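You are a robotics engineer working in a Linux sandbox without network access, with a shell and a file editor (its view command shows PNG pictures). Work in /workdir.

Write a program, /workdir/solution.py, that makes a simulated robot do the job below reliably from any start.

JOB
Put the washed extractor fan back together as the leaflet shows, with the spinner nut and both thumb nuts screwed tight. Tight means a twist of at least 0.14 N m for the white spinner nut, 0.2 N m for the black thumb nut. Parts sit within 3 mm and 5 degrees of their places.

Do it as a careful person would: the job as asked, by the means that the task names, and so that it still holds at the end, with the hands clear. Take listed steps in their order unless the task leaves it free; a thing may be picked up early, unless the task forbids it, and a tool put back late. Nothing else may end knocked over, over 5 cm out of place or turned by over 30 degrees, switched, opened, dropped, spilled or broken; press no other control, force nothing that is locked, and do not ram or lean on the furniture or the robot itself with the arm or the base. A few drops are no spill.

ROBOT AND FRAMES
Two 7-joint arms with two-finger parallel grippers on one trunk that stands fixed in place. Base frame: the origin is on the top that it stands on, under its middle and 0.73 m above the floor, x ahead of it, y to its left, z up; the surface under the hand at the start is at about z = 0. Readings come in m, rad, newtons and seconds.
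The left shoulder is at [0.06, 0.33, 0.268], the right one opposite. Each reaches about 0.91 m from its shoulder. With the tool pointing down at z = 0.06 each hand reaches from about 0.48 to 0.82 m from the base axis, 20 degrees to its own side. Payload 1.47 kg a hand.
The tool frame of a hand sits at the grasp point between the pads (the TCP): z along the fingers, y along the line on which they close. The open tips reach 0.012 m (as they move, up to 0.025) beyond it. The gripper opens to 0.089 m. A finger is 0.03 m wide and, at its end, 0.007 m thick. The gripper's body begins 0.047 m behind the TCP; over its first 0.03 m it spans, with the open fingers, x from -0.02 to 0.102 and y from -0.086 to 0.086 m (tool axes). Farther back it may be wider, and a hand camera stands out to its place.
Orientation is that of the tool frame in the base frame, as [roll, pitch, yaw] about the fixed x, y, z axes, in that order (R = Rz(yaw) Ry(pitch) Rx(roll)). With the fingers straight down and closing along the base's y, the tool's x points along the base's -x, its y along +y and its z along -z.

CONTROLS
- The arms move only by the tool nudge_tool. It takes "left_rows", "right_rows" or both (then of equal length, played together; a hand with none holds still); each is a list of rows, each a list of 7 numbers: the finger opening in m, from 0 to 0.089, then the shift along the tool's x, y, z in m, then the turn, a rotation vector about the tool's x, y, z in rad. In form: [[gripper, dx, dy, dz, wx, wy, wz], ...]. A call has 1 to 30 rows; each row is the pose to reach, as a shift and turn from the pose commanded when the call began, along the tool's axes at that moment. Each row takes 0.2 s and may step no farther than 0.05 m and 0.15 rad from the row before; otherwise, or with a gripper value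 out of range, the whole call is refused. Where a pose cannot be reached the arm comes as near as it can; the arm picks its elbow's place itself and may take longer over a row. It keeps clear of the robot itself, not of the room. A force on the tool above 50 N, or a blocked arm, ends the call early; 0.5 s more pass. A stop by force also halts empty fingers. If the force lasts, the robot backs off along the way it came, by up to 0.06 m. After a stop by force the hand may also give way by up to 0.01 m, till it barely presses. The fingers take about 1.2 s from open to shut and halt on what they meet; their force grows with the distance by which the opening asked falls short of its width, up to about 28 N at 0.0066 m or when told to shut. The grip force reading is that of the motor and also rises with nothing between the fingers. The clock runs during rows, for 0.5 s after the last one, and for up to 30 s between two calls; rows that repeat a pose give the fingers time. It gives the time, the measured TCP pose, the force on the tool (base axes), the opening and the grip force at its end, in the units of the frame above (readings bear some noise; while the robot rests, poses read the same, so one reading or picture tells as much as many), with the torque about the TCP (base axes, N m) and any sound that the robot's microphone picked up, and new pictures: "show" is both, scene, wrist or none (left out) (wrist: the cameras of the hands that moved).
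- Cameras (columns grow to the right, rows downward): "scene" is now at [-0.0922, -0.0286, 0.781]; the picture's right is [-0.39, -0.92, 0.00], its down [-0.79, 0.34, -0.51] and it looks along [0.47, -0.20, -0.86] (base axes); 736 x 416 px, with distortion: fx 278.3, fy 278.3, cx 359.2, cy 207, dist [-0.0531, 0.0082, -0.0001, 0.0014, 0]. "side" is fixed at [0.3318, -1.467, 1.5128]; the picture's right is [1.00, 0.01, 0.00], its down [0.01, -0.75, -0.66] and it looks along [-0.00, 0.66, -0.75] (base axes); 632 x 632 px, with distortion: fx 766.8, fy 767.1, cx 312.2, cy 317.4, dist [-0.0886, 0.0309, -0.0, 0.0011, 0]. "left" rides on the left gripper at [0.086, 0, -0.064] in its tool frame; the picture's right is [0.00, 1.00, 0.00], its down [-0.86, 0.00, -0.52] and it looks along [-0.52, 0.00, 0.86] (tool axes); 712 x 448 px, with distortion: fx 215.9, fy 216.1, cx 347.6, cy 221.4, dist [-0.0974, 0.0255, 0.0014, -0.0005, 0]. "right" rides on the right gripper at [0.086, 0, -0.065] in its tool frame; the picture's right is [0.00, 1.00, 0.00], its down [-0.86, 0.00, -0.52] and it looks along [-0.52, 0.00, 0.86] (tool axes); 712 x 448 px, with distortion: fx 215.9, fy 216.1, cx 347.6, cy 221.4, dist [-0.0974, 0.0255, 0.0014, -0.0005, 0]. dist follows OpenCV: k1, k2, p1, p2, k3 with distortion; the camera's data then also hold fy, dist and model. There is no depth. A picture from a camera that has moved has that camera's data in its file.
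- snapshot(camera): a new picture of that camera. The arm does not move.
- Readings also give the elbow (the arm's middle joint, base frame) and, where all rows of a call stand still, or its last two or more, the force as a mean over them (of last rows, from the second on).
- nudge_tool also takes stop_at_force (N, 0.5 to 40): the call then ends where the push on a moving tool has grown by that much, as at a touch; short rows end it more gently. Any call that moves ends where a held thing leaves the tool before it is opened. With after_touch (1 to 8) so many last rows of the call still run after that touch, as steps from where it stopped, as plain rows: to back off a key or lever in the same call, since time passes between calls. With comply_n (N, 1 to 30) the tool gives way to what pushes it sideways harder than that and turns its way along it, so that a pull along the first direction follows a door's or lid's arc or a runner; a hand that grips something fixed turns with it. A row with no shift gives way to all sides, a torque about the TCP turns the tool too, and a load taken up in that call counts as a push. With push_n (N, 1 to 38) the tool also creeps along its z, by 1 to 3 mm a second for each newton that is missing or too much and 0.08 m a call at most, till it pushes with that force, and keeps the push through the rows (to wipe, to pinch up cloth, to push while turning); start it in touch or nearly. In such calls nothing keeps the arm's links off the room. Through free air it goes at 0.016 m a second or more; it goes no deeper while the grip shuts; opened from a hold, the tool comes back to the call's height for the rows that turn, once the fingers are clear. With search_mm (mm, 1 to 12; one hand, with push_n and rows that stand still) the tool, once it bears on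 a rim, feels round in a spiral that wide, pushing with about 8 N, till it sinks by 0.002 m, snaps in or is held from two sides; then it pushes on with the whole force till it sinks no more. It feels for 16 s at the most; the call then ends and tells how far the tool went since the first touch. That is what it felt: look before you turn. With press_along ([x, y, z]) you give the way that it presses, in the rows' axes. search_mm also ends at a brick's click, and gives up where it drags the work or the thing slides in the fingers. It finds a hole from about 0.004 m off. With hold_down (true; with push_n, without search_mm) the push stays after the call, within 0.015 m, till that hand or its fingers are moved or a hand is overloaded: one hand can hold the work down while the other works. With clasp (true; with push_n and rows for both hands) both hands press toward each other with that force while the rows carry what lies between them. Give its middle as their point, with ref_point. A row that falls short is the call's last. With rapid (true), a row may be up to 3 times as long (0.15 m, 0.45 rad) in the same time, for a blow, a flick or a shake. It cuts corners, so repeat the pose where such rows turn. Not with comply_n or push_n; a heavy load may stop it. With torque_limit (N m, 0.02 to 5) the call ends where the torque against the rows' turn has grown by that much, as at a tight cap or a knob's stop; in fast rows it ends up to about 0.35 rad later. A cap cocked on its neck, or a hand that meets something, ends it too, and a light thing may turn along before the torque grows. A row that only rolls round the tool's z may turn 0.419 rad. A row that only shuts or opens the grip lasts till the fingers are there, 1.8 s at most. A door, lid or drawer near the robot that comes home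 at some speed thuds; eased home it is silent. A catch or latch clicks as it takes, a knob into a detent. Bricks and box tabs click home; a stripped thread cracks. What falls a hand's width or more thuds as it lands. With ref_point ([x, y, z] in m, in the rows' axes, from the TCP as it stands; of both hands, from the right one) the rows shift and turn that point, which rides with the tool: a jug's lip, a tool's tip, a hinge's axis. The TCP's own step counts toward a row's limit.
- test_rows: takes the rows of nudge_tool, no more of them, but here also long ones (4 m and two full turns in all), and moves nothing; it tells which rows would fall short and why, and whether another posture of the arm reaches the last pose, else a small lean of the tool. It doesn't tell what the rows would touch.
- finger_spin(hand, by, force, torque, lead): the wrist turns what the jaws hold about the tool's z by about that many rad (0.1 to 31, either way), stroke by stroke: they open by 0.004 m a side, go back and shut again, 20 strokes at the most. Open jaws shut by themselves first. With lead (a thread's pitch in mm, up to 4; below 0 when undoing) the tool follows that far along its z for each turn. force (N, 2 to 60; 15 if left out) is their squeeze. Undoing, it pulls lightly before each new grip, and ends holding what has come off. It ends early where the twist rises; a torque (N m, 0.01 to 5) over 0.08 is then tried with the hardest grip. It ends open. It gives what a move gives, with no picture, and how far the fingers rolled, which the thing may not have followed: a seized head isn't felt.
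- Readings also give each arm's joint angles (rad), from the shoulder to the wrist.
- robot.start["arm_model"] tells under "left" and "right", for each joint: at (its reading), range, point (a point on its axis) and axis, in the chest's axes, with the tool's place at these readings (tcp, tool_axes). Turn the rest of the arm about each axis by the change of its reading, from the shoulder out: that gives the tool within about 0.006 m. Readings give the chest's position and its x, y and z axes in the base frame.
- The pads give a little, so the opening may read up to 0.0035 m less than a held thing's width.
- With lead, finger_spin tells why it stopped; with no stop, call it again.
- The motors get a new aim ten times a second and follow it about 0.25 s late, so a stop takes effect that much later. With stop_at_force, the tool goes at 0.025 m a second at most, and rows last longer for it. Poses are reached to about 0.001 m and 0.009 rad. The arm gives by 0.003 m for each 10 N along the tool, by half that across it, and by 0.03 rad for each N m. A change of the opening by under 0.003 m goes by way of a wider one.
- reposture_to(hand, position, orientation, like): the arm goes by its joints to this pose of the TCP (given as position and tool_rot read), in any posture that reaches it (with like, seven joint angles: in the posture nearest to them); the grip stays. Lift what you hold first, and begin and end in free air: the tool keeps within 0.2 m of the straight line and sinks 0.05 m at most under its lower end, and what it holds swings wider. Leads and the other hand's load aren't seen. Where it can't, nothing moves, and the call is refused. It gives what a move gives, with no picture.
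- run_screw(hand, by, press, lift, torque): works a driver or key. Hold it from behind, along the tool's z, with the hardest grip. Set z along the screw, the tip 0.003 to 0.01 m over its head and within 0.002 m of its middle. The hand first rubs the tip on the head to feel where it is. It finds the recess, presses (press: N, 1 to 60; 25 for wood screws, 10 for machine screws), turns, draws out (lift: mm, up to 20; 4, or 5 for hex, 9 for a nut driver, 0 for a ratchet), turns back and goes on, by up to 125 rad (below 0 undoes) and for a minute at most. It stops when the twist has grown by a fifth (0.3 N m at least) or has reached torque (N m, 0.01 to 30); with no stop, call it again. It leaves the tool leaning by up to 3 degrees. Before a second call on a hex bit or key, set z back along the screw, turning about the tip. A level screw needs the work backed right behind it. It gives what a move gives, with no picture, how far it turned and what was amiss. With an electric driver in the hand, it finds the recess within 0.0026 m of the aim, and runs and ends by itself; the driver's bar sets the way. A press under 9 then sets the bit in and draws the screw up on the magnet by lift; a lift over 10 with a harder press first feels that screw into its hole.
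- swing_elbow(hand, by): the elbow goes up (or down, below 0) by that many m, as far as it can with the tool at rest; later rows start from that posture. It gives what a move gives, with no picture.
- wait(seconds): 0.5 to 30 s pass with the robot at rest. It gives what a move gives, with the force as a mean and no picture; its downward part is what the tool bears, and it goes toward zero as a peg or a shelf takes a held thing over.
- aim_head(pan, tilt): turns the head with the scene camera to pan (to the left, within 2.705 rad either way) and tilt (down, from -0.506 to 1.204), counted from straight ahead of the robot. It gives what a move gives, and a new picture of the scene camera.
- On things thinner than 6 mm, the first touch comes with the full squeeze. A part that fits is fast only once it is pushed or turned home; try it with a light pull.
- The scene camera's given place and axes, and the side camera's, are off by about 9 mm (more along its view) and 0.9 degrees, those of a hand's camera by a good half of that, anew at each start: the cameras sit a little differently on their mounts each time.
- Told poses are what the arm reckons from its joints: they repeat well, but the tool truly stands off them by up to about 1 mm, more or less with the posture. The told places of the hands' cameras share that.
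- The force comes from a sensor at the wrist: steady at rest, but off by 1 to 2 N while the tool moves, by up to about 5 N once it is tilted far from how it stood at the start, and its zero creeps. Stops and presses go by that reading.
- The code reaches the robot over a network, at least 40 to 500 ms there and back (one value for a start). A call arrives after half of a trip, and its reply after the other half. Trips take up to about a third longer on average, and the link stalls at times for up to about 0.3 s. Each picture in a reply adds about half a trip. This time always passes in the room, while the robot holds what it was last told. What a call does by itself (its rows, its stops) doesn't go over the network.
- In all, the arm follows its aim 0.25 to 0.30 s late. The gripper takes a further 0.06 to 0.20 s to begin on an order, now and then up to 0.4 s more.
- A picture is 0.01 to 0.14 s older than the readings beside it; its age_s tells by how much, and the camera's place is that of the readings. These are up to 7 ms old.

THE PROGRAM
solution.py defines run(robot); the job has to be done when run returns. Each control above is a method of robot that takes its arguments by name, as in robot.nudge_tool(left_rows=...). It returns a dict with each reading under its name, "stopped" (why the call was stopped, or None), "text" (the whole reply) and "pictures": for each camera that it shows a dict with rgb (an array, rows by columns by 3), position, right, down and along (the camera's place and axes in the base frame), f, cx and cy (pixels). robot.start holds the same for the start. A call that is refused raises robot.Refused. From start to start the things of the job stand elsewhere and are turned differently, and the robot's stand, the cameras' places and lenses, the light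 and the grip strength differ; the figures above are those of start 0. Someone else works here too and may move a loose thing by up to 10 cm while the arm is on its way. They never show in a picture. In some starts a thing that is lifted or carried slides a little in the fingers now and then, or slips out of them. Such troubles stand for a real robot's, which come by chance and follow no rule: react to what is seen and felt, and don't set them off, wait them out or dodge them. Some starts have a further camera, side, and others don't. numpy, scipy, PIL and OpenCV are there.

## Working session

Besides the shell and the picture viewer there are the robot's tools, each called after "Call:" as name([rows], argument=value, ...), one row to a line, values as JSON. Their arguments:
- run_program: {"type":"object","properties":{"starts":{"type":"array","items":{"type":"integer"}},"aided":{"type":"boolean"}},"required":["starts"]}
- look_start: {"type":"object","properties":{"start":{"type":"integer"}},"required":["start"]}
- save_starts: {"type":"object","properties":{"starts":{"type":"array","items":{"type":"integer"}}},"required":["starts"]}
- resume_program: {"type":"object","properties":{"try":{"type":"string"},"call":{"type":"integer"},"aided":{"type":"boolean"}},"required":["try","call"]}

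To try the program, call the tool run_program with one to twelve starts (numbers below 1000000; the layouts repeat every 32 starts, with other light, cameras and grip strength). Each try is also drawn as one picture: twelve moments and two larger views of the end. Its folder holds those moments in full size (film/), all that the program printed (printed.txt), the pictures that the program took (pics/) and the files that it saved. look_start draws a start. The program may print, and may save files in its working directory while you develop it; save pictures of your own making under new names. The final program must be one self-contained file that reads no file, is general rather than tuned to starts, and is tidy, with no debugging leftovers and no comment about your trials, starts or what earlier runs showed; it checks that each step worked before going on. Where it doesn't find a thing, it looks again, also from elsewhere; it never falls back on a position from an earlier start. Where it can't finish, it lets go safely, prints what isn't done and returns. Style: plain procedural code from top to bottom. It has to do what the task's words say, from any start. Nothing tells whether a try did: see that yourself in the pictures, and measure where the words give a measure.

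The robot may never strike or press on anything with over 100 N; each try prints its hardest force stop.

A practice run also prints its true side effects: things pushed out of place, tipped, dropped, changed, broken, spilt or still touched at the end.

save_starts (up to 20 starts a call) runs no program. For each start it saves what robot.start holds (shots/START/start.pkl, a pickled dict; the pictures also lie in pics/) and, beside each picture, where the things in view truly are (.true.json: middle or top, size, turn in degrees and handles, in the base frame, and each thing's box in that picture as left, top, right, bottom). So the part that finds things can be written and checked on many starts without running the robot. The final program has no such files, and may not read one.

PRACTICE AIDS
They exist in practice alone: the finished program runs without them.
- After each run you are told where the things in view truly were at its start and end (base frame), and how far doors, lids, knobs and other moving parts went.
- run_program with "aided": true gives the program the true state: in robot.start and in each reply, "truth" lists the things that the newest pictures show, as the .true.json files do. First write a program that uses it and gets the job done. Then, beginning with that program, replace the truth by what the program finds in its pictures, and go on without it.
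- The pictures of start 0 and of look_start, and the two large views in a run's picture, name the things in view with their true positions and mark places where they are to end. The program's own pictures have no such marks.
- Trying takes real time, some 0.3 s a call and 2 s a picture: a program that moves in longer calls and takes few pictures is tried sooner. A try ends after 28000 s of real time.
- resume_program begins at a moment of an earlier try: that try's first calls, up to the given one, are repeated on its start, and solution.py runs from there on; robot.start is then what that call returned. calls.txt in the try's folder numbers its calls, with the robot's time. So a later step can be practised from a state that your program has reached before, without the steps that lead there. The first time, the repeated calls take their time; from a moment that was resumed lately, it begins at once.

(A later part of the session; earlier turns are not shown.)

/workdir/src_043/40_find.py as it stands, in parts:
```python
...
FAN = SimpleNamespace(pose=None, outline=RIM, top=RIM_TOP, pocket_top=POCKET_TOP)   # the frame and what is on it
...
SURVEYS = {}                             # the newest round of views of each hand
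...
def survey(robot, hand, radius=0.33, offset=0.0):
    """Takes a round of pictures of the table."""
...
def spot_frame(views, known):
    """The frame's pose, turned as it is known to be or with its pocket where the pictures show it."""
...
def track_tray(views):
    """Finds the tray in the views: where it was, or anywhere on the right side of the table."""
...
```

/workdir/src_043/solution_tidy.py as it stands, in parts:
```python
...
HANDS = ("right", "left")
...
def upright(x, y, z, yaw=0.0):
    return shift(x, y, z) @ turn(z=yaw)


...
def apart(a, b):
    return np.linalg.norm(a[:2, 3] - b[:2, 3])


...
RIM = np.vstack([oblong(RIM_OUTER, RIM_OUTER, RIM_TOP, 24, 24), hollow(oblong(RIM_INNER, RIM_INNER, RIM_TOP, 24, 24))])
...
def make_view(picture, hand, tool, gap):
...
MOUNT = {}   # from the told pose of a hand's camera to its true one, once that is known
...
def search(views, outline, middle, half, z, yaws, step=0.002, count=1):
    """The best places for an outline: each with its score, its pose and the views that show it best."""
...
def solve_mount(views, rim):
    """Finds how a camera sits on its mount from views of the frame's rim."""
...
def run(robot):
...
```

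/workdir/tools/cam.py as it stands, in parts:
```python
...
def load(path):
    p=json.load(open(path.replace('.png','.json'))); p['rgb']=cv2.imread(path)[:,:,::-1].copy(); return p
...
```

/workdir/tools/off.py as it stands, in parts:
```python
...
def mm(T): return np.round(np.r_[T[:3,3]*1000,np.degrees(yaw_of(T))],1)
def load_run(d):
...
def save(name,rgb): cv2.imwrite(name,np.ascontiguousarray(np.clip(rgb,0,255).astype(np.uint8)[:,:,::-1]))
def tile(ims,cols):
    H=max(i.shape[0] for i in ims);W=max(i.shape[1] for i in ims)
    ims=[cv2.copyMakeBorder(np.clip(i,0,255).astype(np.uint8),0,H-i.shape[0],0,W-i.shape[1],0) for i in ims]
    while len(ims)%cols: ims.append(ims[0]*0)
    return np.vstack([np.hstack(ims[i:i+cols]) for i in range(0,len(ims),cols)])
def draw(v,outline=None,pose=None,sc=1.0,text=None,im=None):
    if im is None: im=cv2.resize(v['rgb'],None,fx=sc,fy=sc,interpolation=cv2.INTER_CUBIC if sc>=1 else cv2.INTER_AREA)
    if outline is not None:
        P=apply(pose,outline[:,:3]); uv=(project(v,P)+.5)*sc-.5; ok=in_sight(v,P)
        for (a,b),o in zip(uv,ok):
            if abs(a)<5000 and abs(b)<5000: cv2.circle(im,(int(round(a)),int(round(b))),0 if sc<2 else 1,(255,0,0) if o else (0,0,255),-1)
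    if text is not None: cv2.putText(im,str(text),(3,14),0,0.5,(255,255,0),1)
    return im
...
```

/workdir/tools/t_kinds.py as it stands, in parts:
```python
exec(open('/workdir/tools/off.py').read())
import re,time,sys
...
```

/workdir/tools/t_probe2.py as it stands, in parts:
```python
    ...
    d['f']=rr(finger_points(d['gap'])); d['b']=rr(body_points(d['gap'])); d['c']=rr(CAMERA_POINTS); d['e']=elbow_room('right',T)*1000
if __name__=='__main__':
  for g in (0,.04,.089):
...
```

View /workdir/v/f3024.png

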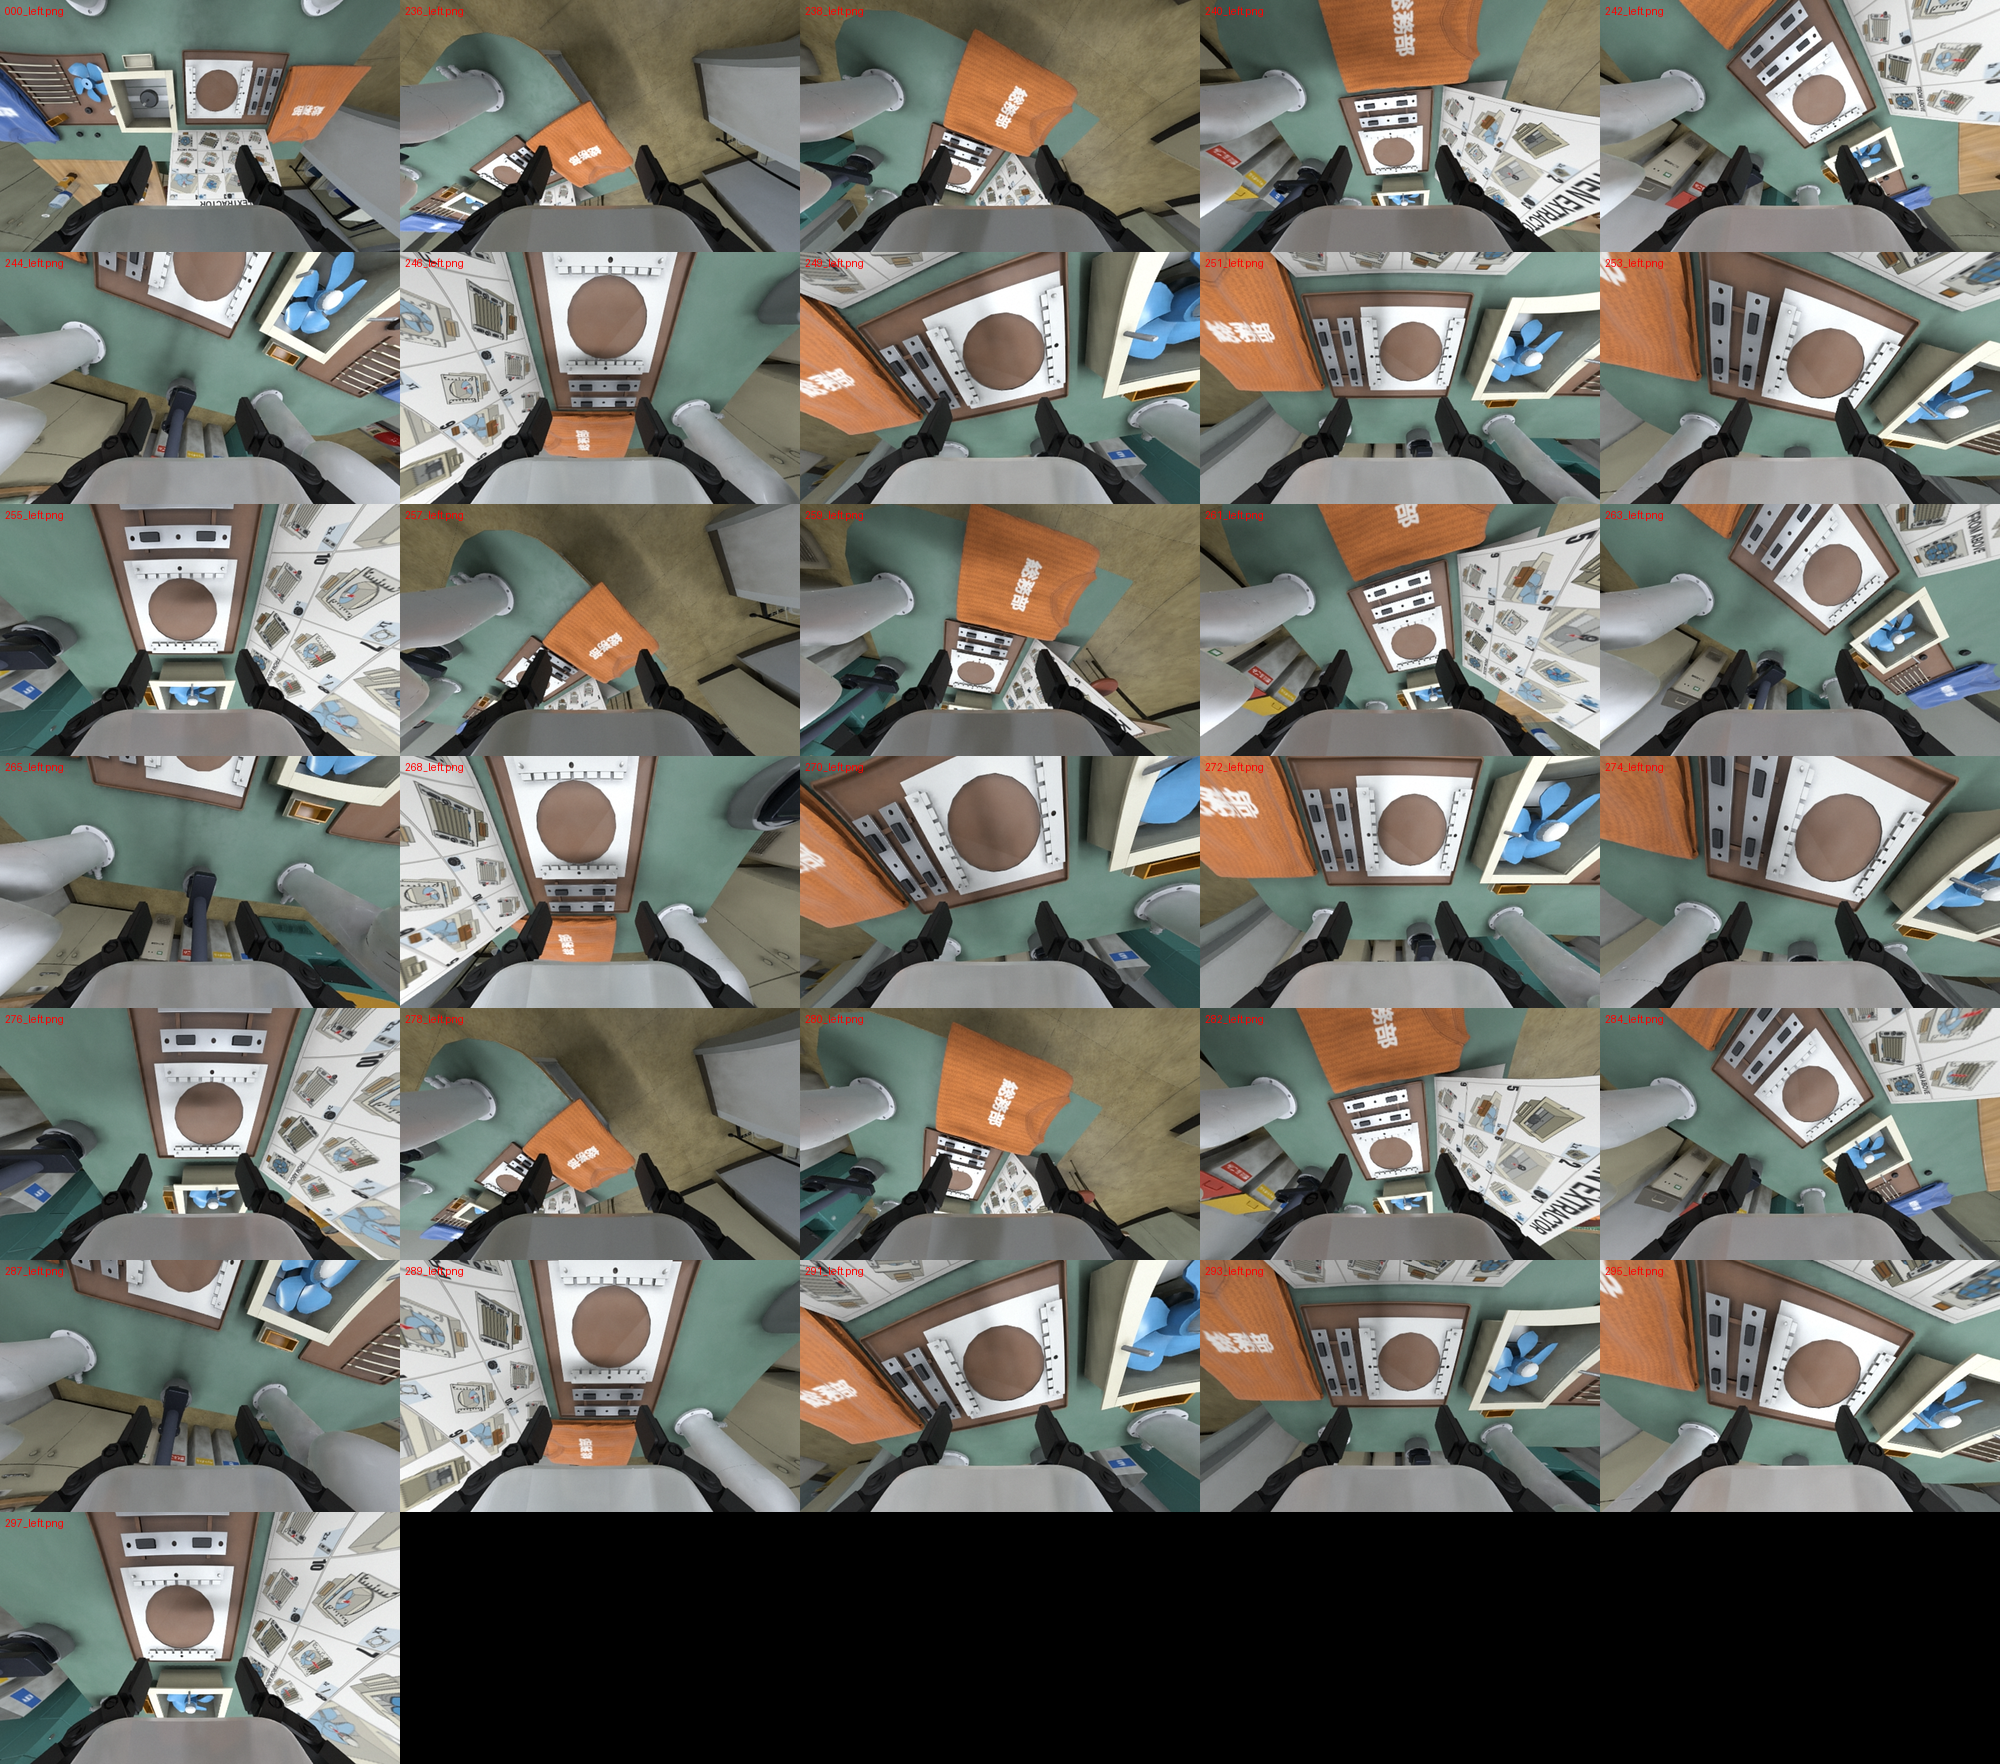

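```bash
cd /workdir && nproc && cat > tools/t_frame.py <<'E'
exec(open('/workdir/tools/off.py').read())
from multiprocessing import Pool
V=load_run('043_start2016')
IN_TOOL={h:np.linalg.inv(v['tool'])@v['told'] for h in HANDS for v in [next(v for v in V if v['hand']==h)]}
def views_of(run,hand):
    out=[]
    for f in sorted(glob.glob(f'{run}/pics/*_{hand}.png'),key=lambda f:int(os.path.basename(f).split('_')[0]))[1:]:
        p=json.load(open(f.replace('.png','.json'))); p['rgb']=cv2.imread(f)[:,:,::-1].copy()
        v=make_view(p,hand,np.eye(4),0.089); v['tool']=v['told']@np.linalg.inv(IN_TOOL[hand]); v['rgb']=p['rgb']; out.append(v)
        if len(out)>=30: break
    return out
def margin(run):
    MOUNT.clear()
    res=[]
    for hand,n in (('right',8),('left',5)):
        vs=views_of(run,hand)[:n]
        if len(vs)<n: continue
        f=search(vs,RIM[::3],(0.35,0.0),(0.25,0.5),0.0,np.arange(-0.8,0.8,0.06),0.004,count=30)
        other=next((g for g in f if apart(g[1],f[0][1])>0.08),f[-1])
        res.append(f"{hand} best {f[0][0]:.2f} {mm(f[0][1])[:2]} other {other[0]:.2f} {mm(other[1])[:2]}")
    return run[-13:]+' '+' | '.join(res)
if __name__=='__main__':
    with Pool(6) as p:
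        for line in p.map(margin,sorted(glob.glob('/workdir/runs/04[45]_start*'))): print(line)
E
timeout 500 python3 tools/t_frame.py
```

```text
2
044_start3008 right best 0.69 [ 326. -200.] other 0.35 [286.   4.] | left best 0.53 [ 322. -188.] other 0.38 [298. 108.]
044_start3010 right best 0.68 [ 334. -200.] other 0.31 [282.   8.] | left best 0.51 [ 326. -192.] other 0.35 [294. 152.]
044_start3011 right best 0.62 [ 330. -196.] other 0.35 [286.   4.] | left best 0.51 [ 330. -196.] other 0.37 [298. 104.]
044_start3012 right best 0.66 [ 334. -188.] other 0.30 [282.  16.] | left best 0.51 [ 322. -188.] other 0.36 [294. 108.]
044_start3013 right best 0.67 [ 334. -192.] other 0.35 [286.   8.] | left best 0.48 [ 330. -192.] other 0.37 [302. 104.]
044_start3014 right best 0.68 [ 330. -200.] other 0.30 [282.   4.] | left best 0.50 [ 326. -192.] other 0.35 [290. 112.]
044_start3015 right best 0.73 [ 378. -204.] other 0.32 [ 386. -396.] | left best 0.33 [ 370. -188.] other 0.33 [338. 100.]
044_start3016 right best 0.55 [378.  44.] other 0.26 [ 390. -148.] | left best 0.67 [386.  48.] other 0.35 [386. 144.]
044_start3018 right best 0.68 [ 334. -196.] other 0.32 [286.  12.] | left best 0.49 [ 326. -196.] other 0.36 [298. 104.]
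044_start3021 right best 0.37 [ 330. -212.] other 0.32 [278.  -4.] | left best 0.47 [ 330. -184.] other 0.37 [298. 112.]
044_start3022 right best 0.60 [ 330. -200.] other 0.32 [282.   4.] | left best 0.53 [ 318. -200.] other 0.35 [290. 108.]
044_start3025 right best 0.69 [ 334. -196.] other 0.31 [286.  12.] | left best 0.46 [ 330. -200.] other 0.31 [294. 108.]
045_start3020 right best 0.53 [ 330. -200.] other 0.35 [278.   0.] | left best 0.48 [ 330. -196.] other 0.37 [358. 148.]
045_start3024 right best 0.74 [ 378. -204.] other 0.32 [326.   4.] | left best 0.35 [338. 108.] other 0.33 [ 370. -180.]
045_start3026 right best 0.70 [ 330. -200.] other 0.34 [282.   4.] | left best 0.41 [ 334. -196.] other 0.34 [302. 108.]
045_start3029 right best 0.59 [ 326. -200.] other 0.28 [282.   4.] | left best 0.43 [ 334. -204.] other 0.35 [298. 104.]
045_start3031 right best 0.54 [386.  56.] other 0.24 [ 402. -140.] | left best 0.60 [370.  48.] other 0.31 [334. 336.]
045_start3032 right best 0.49 [ 330. -196.] other 0.31 [282.   0.] | left best 0.51 [ 330. -192.] other 0.37 [294. 108.]
045_start3033 right best 0.73 [ 390. -204.] other 0.30 [334.   8.] | left best 0.37 [ 370. -196.] other 0.36 [330. 100.]
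045_start3034 right best 0.63 [ 330. -212.] other 0.32 [294.  -4.] | left best 0.48 [ 330. -192.] other 0.37 [302. 108.]
045_start3035 right best 0.48 [ 378. -204.] other 0.30 [318.   0.] | left best 0.37 [338. 100.] other 0.36 [ 382. -200.]
045_start3036 right best 0.76 [ 378. -196.] other 0.33 [318.   4.] | left best 0.38 [338. 148.] other 0.37 [ 374. -192.]
045_start3037 right best 0.58 [ 334. -196.] other 0.35 [286.   4.] | left best 0.50 [ 326. -196.] other 0.39 [294. 104.]
045_start3039 right best 0.61 [330.   0.] other 0.28 [ 350. -200.] | left best 0.65 [326.   0.] other 0.35 [298. 296.]
```

```bash
cd /workdir && grep -n "def spot_frame" -A 12 src/40_find.py && grep -n "def calibrate" -A 24 src/40_find.py && grep -rn "spot_frame" src/*.py
```

```text
23:def spot_frame(views, known):
24-    """The frame's pose, turned as it is known to be or with its pocket where the pictures show it."""
25-    _, pose, views = search(views, RIM[::3], (0.35, 0.0), (0.25, 0.5), 0.0, np.arange(-0.8, 0.8, 0.06), 0.004)[0]
26-    pose, _ = refine(views[:1], RIM, pose, RAISED, (8, 5, 3, 1.5))
27-    quarters = [pose @ turn(z=k * np.pi / 2) for k in range(4)]
28-    if known is None:
29-        pose = max(quarters, key=lambda one: max(refine([view], POCKET, one, FLAT, (4, 2))[1] for view in views))
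30-    else:
31-        pose = max(quarters, key=lambda one: one[:2, 0] @ known[:2, 0])
32-    return upright(*pose[:2, 3], 0, yaw_of(pose))
33-
34-
35-def track_tray(views):
56:def calibrate(robot, hand):
57-    """Looks over the table, finds the frame and, by it, the true place of the hand's camera."""
58-    for radius, offset in ((0.33, 0.0), (0.30, -0.2), (0.36, -0.1)):
59-        survey(robot, hand, radius, offset)
60-        rim = spot_frame(SURVEYS[hand], FAN.pose)
61-        views = []
62-        for x, y, height, heading in ((0, -0.07, 0.19, -1.57), (0.06, -0.05, 0.15, -0.3), (0.08, 0, 0.22, 0),
63-                                      (0.06, 0.05, 0.15, 0.3), (0, 0.07, 0.19, 1.57)):
64-            go(robot, hand, camera_over(rim[:2, 3] + [x, y], height, heading), WIDE_OPEN, 0.15)
65-            views.append(look(robot, hand))
66-        rim = solve_mount(views, rim)
67-        if rim is not None:
68-            FAN.pose = rim
69-            dbg("frame", hand, mm(rim), mm6(MOUNT[hand]))
70-            if hand == "right":
71-                track_tray(SURVEYS[hand])
72-            return
73-    raise Stuck(f"the {hand} hand's camera does not find the frame")
74-
75-
76-def lies_loose(pose):
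77-    """Whether a place is clear of the frame, and of the arms' feet with the plugs behind them."""
78-    on_frame = abs(apply(np.linalg.inv(FAN.pose), pose[:3, 3])[:2]).max() < RIM_OUTER + 0.005
79-    offsets = [pose[:2, 3] - foot for foot in ARM_FOOT.values()]
80-    return not on_frame and min(np.hypot(max(x, 0), y) for x, y in offsets) > 0.068
src/40_find.py:23:def spot_frame(views, known):
src/40_find.py:60:        rim = spot_frame(SURVEYS[hand], FAN.pose)
src/main_collect.py:12:    rim = spot_frame(views); dbg('spot', mm(rim))
```

```bash
cd /workdir && sed -n 36,100p runs/045_start3031/calls.txt | cut -c1-220; ls runs/045_start3031/pics | grep right.png | head -32 | tr '\n' ' '
```

```text
36 63.5 s snapshot
37 66.0 s nudge_tool
38 66.2 s snapshot
39 68.3 s nudge_tool
40 69.8 s test_rows
41 72.2 s nudge_tool
42 72.4 s snapshot
43 73.4 s nudge_tool
44 75.5 s nudge_tool
45 76.9 s nudge_tool
46 77.8 s nudge_tool
47 80.0 s nudge_tool
48 83.7 s nudge_tool
49 83.8 s snapshot
50 85.3 s nudge_tool
51 86.8 s nudge_tool
52 88.7 s nudge_tool
53 105.7 s nudge_tool
54 107.6 s nudge_tool
55 114.7 s nudge_tool
56 116.5 s nudge_tool
57 118.5 s nudge_tool
58 118.7 s snapshot
59 120.1 s nudge_tool
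60 121.5 s nudge_tool
61 123.4 s nudge_tool
62 140.2 s nudge_tool
63 142.1 s nudge_tool
64 153.7 s nudge_tool
65 155.6 s nudge_tool
66 160.3 s nudge_tool
67 162.6 s nudge_tool
68 163.8 s nudge_tool
69 165.1 s nudge_tool
70 167.1 s nudge_tool
71 168.8 s nudge_tool
72 168.9 s snapshot
73 171.6 s nudge_tool
74 172.8 s test_rows
75 175.3 s nudge_tool
76 175.4 s snapshot
77 176.5 s nudge_tool
78 178.6 s nudge_tool
79 179.8 s nudge_tool
80 180.7 s nudge_tool
81 182.9 s nudge_tool
82 186.8 s nudge_tool
83 186.9 s snapshot
84 188.3 s nudge_tool
85 190.1 s nudge_tool
86 191.9 s nudge_tool
87 194.0 s nudge_tool
88 195.3 s nudge_tool
89 196.8 s nudge_tool
90 196.9 s snapshot
91 202.1 s nudge_tool
92 202.2 s snapshot
93 204.2 s nudge_tool
94 204.6 s test_rows
95 206.5 s nudge_tool
96 206.7 s snapshot
97 207.8 s nudge_tool
98 209.8 s nudge_tool
99 211.3 s nudge_tool
100 212.2 s nudge_tool
000_right.png 008_right.png 011_right.png 013_right.png 015_right.png 018_right.png 020_right.png 022_right.png 025_right.png 027_right.png 030_right.png 032_right.png 034_right.png 037_right.png 042_right.png 045_right.png 047_right.png 052_right.png 061_right.png 072_right.png 090_right.png 095_right.png 103_right.png 111_right.png 114_right.png 118_right.png 126_right.png 131_right.png 134_right.png 138_right.png 146_right.png 247_right.png 
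```

```bash
cd /workdir && python3 - <<'E'
p='src/40_find.py'
s=open(p).read()
s=s.replace('''def spot_frame(views, known):
    """The frame's pose, turned as it is known to be or with its pocket where the pictures show it."""
    _, pose, views = search(views, RIM[::3], (0.35, 0.0), (0.25, 0.5), 0.0, np.arange(-0.8, 0.8, 0.06), 0.004)[0]
''','''def spot_frame(views, known, refuted):
    """The frame's pose: near a known one and turned like it, or anywhere, with its pocket where the views show it."""
    middle, half = ((0.35, 0.0), (0.25, 0.5)) if known is None else (known[:2, 3], 0.12)
    finds = search(views, RIM[::3], middle, half, 0.0, np.arange(-0.8, 0.8, 0.06), 0.004, 40)
    _, pose, views = max(finds, key=lambda find: find[0] - 0.1 * sum(apart(find[1], old) < 0.07 for old in refuted))
''')
s=s.replace('''    for radius, offset in ((0.33, 0.0), (0.30, -0.2), (0.36, -0.1)):
        survey(robot, hand, radius, offset)
        rim = spot_frame(SURVEYS[hand], FAN.pose)
        views = []
''','''    refuted = []   # poses at which a close look did not show the frame
    for radius, offset in ((0.33, 0.0), (0.30, -0.2), (0.36, -0.1), (0.33, 0.1)):
        survey(robot, hand, radius, offset)
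        rim = spot_frame(SURVEYS[hand], FAN.pose, refuted) if refuted or FAN.pose is None else FAN.pose
        views = []
''')
s=s.replace('''        rim = solve_mount(views, rim)
        if rim is not None:
            FAN.pose = rim
            dbg("frame", hand, mm(rim), mm6(MOUNT[hand]))
            if hand == "right":
                track_tray(SURVEYS[hand])
            return
''','''        found = solve_mount(views, rim)
        if found is not None:
            FAN.pose = found
            dbg("frame", hand, mm(found), mm6(MOUNT[hand]))
            if hand == "right":
                track_tray(SURVEYS[hand])
            return
        refuted.append(rim)
''')
open(p,'w').write(s)
E
diff src/40_find.py src_043/40_find.py
cat > tools/t_frame2.py <<'E'
exec(open('/workdir/tools/t_frame.py').read().split("def margin")[0])
import time
for run,xy in (('045_start3024',(0.379,-0.2)),('045_start3035',(0.378,-0.2)),('045_start3036',(0.379,-0.2)),('044_start3021',(0.329,-0.2))):
    MOUNT.clear()
    L=views_of('/workdir/runs/'+run,'left'); R=views_of('/workdir/runs/'+run,'right')
    t=time.time()
    first=spot_frame(R[:8],None,[])
    print(run,'right',mm(first),round(time.time()-t,1),'refuted once',mm(spot_frame(R[:8],None,[first])),'panel refuted',mm(spot_frame(R[:8],None,[upright(xy[0]-0.05,0.004,0)])))
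    for dx,dy in ((0,0),(0.07,0.07),(-0.05,0.09),(0,-0.1)):
        known=upright(xy[0]+dx,xy[1]+dy,0,0.05)
        print('   left, known off by',dx,dy,mm(spot_frame(L[:5],known,[known])))
MOUNT.clear()
R=views_of('/workdir/runs/045_start3031','right')
ims=[draw(v,text=i) for i,v in enumerate(R) if i in (14,15,16,17,18,19,20,21,22)]
save('/workdir/v/c3031.png',tile(ims,3))
E
timeout 400 python3 tools/t_frame2.py
```

```text
23,27c23,25
< def spot_frame(views, known, refuted):
<     """The frame's pose: near a known one and turned like it, or anywhere, with its pocket where the views show it."""
<     middle, half = ((0.35, 0.0), (0.25, 0.5)) if known is None else (known[:2, 3], 0.12)
<     finds = search(views, RIM[::3], middle, half, 0.0, np.arange(-0.8, 0.8, 0.06), 0.004, 40)
<     _, pose, views = max(finds, key=lambda find: find[0] - 0.1 * sum(apart(find[1], old) < 0.07 for old in refuted))
---
> def spot_frame(views, known):
>     """The frame's pose, turned as it is known to be or with its pocket where the pictures show it."""
>     _, pose, views = search(views, RIM[::3], (0.35, 0.0), (0.25, 0.5), 0.0, np.arange(-0.8, 0.8, 0.06), 0.004)[0]
60,61c58
<     refuted = []   # poses at which a close look did not show the frame
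<     for radius, offset in ((0.33, 0.0), (0.30, -0.2), (0.36, -0.1), (0.33, 0.1)):
---
>     for radius, offset in ((0.33, 0.0), (0.30, -0.2), (0.36, -0.1)):
63c60
<         rim = spot_frame(SURVEYS[hand], FAN.pose, refuted) if refuted or FAN.pose is None else FAN.pose
---
>         rim = spot_frame(SURVEYS[hand], FAN.pose)
69,72c66,69
<         found = solve_mount(views, rim)
<         if found is not None:
<             FAN.pose = found
<             dbg("frame", hand, mm(found), mm6(MOUNT[hand]))
---
>         rim = solve_mount(views, rim)
>         if rim is not None:
>             FAN.pose = rim
>             dbg("frame", hand, mm(rim), mm6(MOUNT[hand]))
76d72
<         refuted.append(rim)
045_start3024 right [ 378.5 -204.9    0.    -0.3] 1.2 refuted once [ 378.5 -204.9    0.    -0.3] panel refuted [ 378.5 -204.9    0.    -0.3]
   left, known off by 0 0 [ 373.5 -199.6    0.    -0.1]
   left, known off by 0.07 0.07 [ 373.5 -199.6    0.    -0.1]
   left, known off by -0.05 0.09 [ 373.5 -199.6    0.    -0.1]
   left, known off by 0 -0.1 [ 373.5 -199.6    0.    -0.1]
045_start3035 right [ 379.7 -195.2    0.     0.4] 1.0 refuted once [ 379.7 -195.2    0.     0.4] panel refuted [ 379.7 -195.2    0.     0.4]
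   left, known off by 0 0 [ 381.3 -199.5    0.     0.1]
   left, known off by 0.07 0.07 [ 381.3 -199.5    0.     0.1]
   left, known off by -0.05 0.09 [ 381.3 -199.5    0.     0.1]
   left, known off by 0 -0.1 [ 381.3 -199.5    0.     0.1]
045_start3036 right [ 378.3 -195.2    0.     0.1] 1.3 refuted once [ 378.3 -195.2    0.     0.1] panel refuted [ 378.3 -195.2    0.     0.1]
   left, known off by 0 0 [ 376.9 -199.2    0.    -0.4]
   left, known off by 0.07 0.07 [ 376.9 -199.2    0.    -0.4]
   left, known off by -0.05 0.09 [ 376.9 -199.2    0.    -0.4]
   left, known off by 0 -0.1 [ 376.9 -199.2    0.    -0.4]
044_start3021 right [ 329.8 -195.3    0.     0.5] 0.8 refuted once [278.1  -2.9   0.  -89.7] panel refuted [ 329.8 -195.3    0.     0.5]
   left, known off by 0 0 [ 331.  -196.     0.    -0.1]
   left, known off by 0.07 0.07 [ 331.  -196.     0.    -0.1]
   left, known off by -0.05 0.09 [ 331.  -196.     0.    -0.1]
   left, known off by 0 -0.1 [ 331.  -196.     0.    -0.1]
```

View /workdir/v/c3031.png

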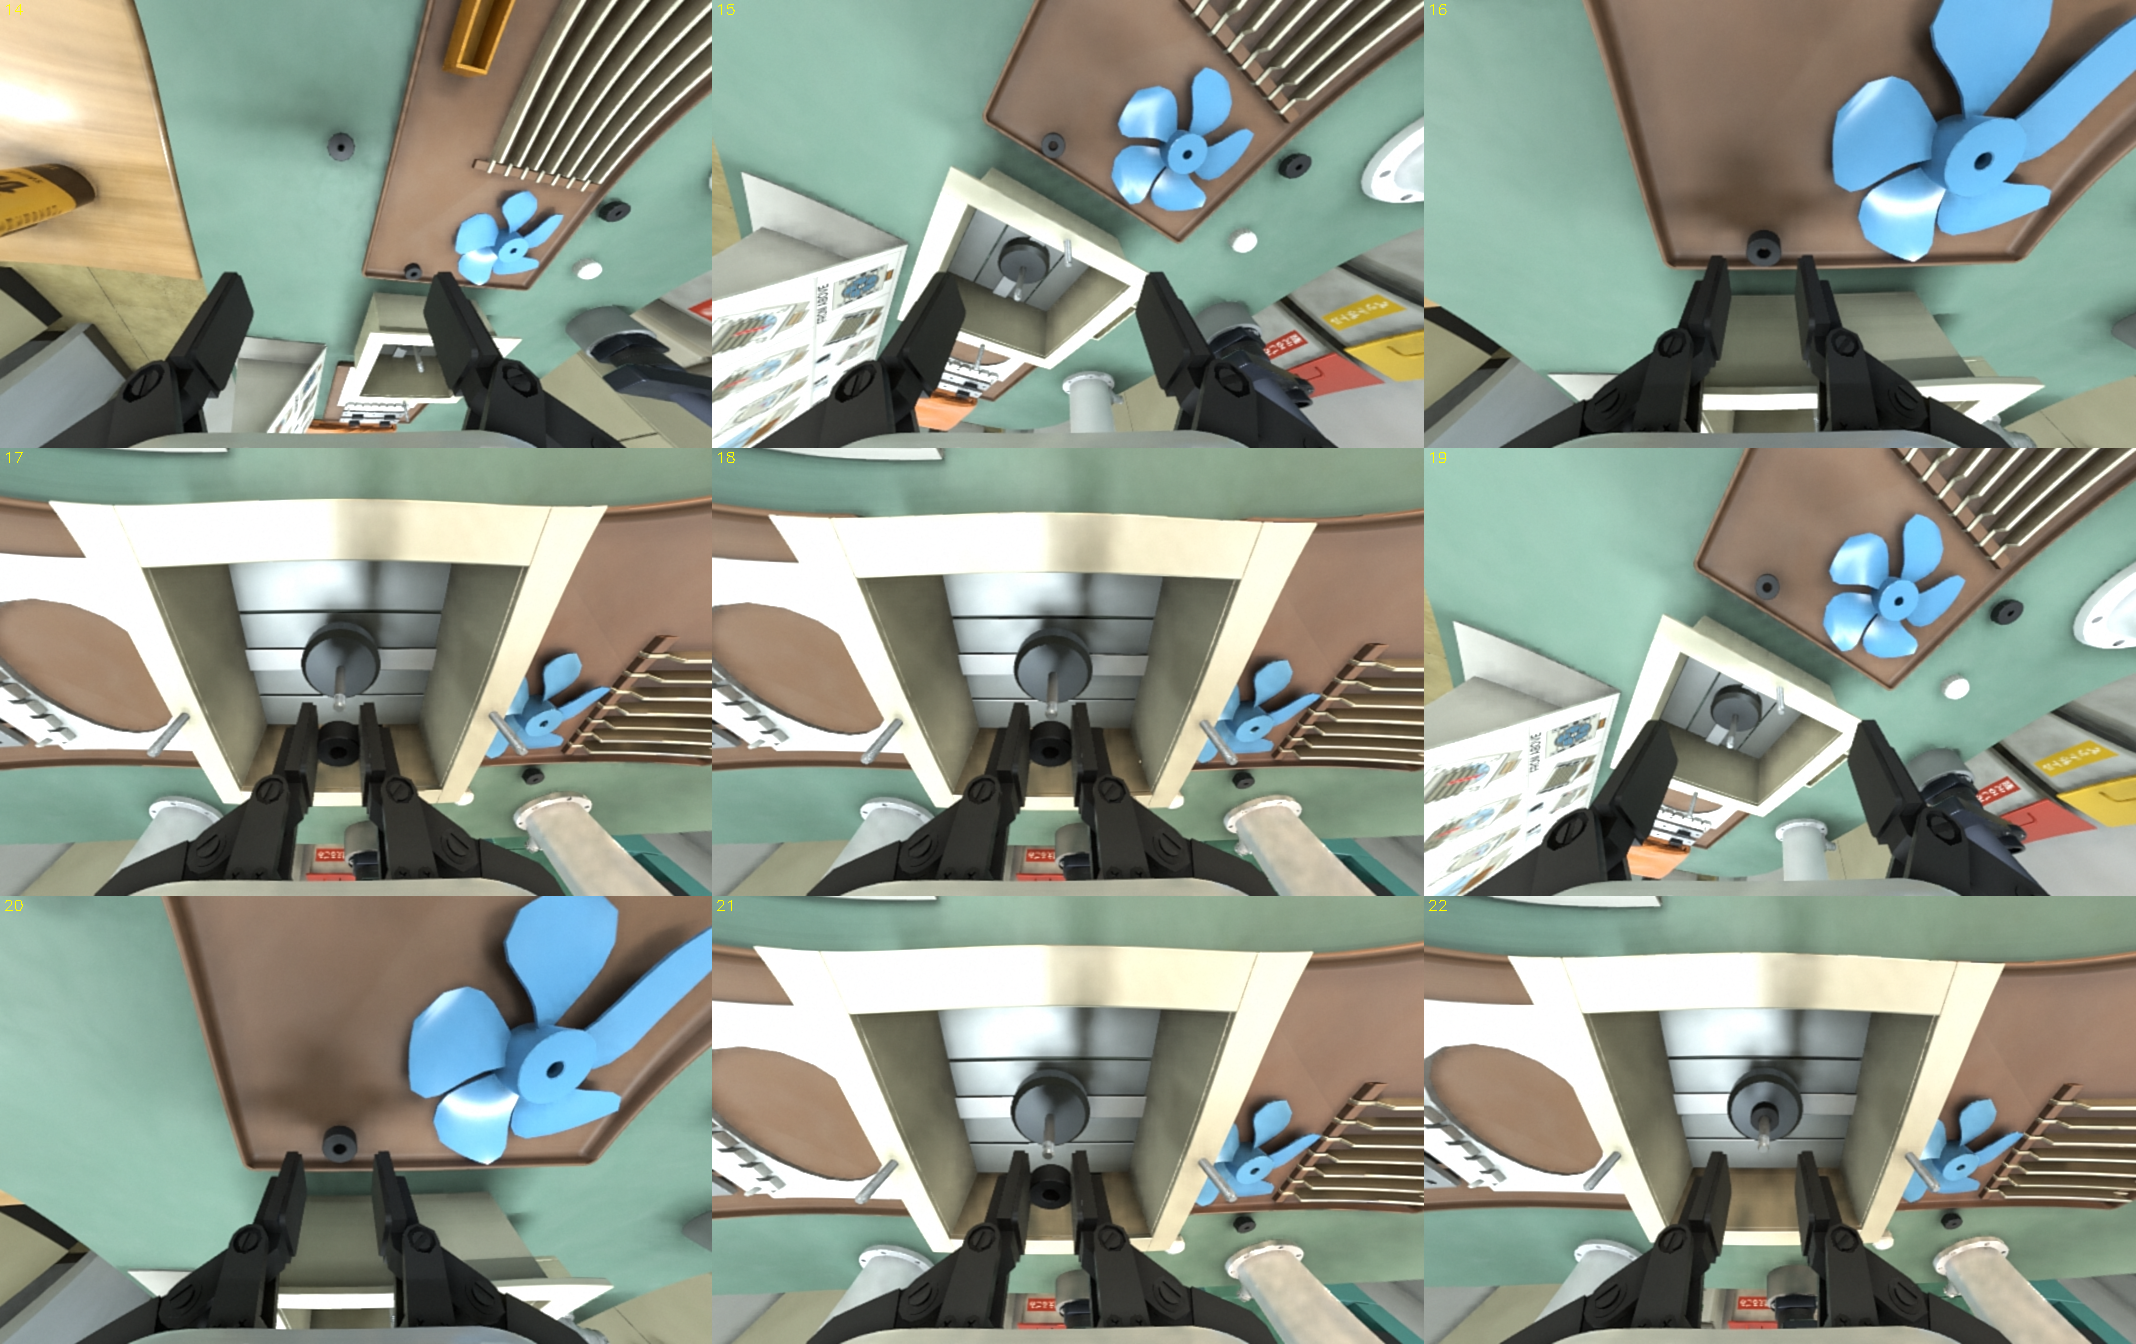

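```bash
cd /workdir && sed -i 's/(0.36, -0.1), (0.33, 0.1)):/(0.36, -0.1), (0.33, -0.15)):/' src/40_find.py && tools/final.sh && rm -rf src_046 && cp -r src src_046 && cp solution.py src_046/solution_tidy.py && diff solution.py src_043/solution_tidy.py; awk 'length>120' solution.py | wc -l; python3 -m pyflakes solution.py 2>&1 | head
```

```text
1511 solution.py
730,734c730,732
< def spot_frame(views, known, refuted):
<     """The frame's pose: near a known one and turned like it, or anywhere, with its pocket where the views show it."""
<     middle, half = ((0.35, 0.0), (0.25, 0.5)) if known is None else (known[:2, 3], 0.12)
<     finds = search(views, RIM[::3], middle, half, 0.0, np.arange(-0.8, 0.8, 0.06), 0.004, 40)
<     _, pose, views = max(finds, key=lambda find: find[0] - 0.1 * sum(apart(find[1], old) < 0.07 for old in refuted))
---
> def spot_frame(views, known):
>     """The frame's pose, turned as it is known to be or with its pocket where the pictures show it."""
>     _, pose, views = search(views, RIM[::3], (0.35, 0.0), (0.25, 0.5), 0.0, np.arange(-0.8, 0.8, 0.06), 0.004)[0]
766,767c764
<     refuted = []   # poses at which a close look did not show the frame
<     for radius, offset in ((0.33, 0.0), (0.30, -0.2), (0.36, -0.1), (0.33, -0.15)):
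---
>     for radius, offset in ((0.33, 0.0), (0.30, -0.2), (0.36, -0.1)):
769c766
<         rim = spot_frame(SURVEYS[hand], FAN.pose, refuted) if refuted or FAN.pose is None else FAN.pose
---
>         rim = spot_frame(SURVEYS[hand], FAN.pose)
775,777c772,774
<         found = solve_mount(views, rim)
<         if found is not None:
<             FAN.pose = found
---
>         rim = solve_mount(views, rim)
>         if rim is not None:
>             FAN.pose = rim
781d777
<         refuted.append(rim)
0
python3.13: No module named pyflakes
```

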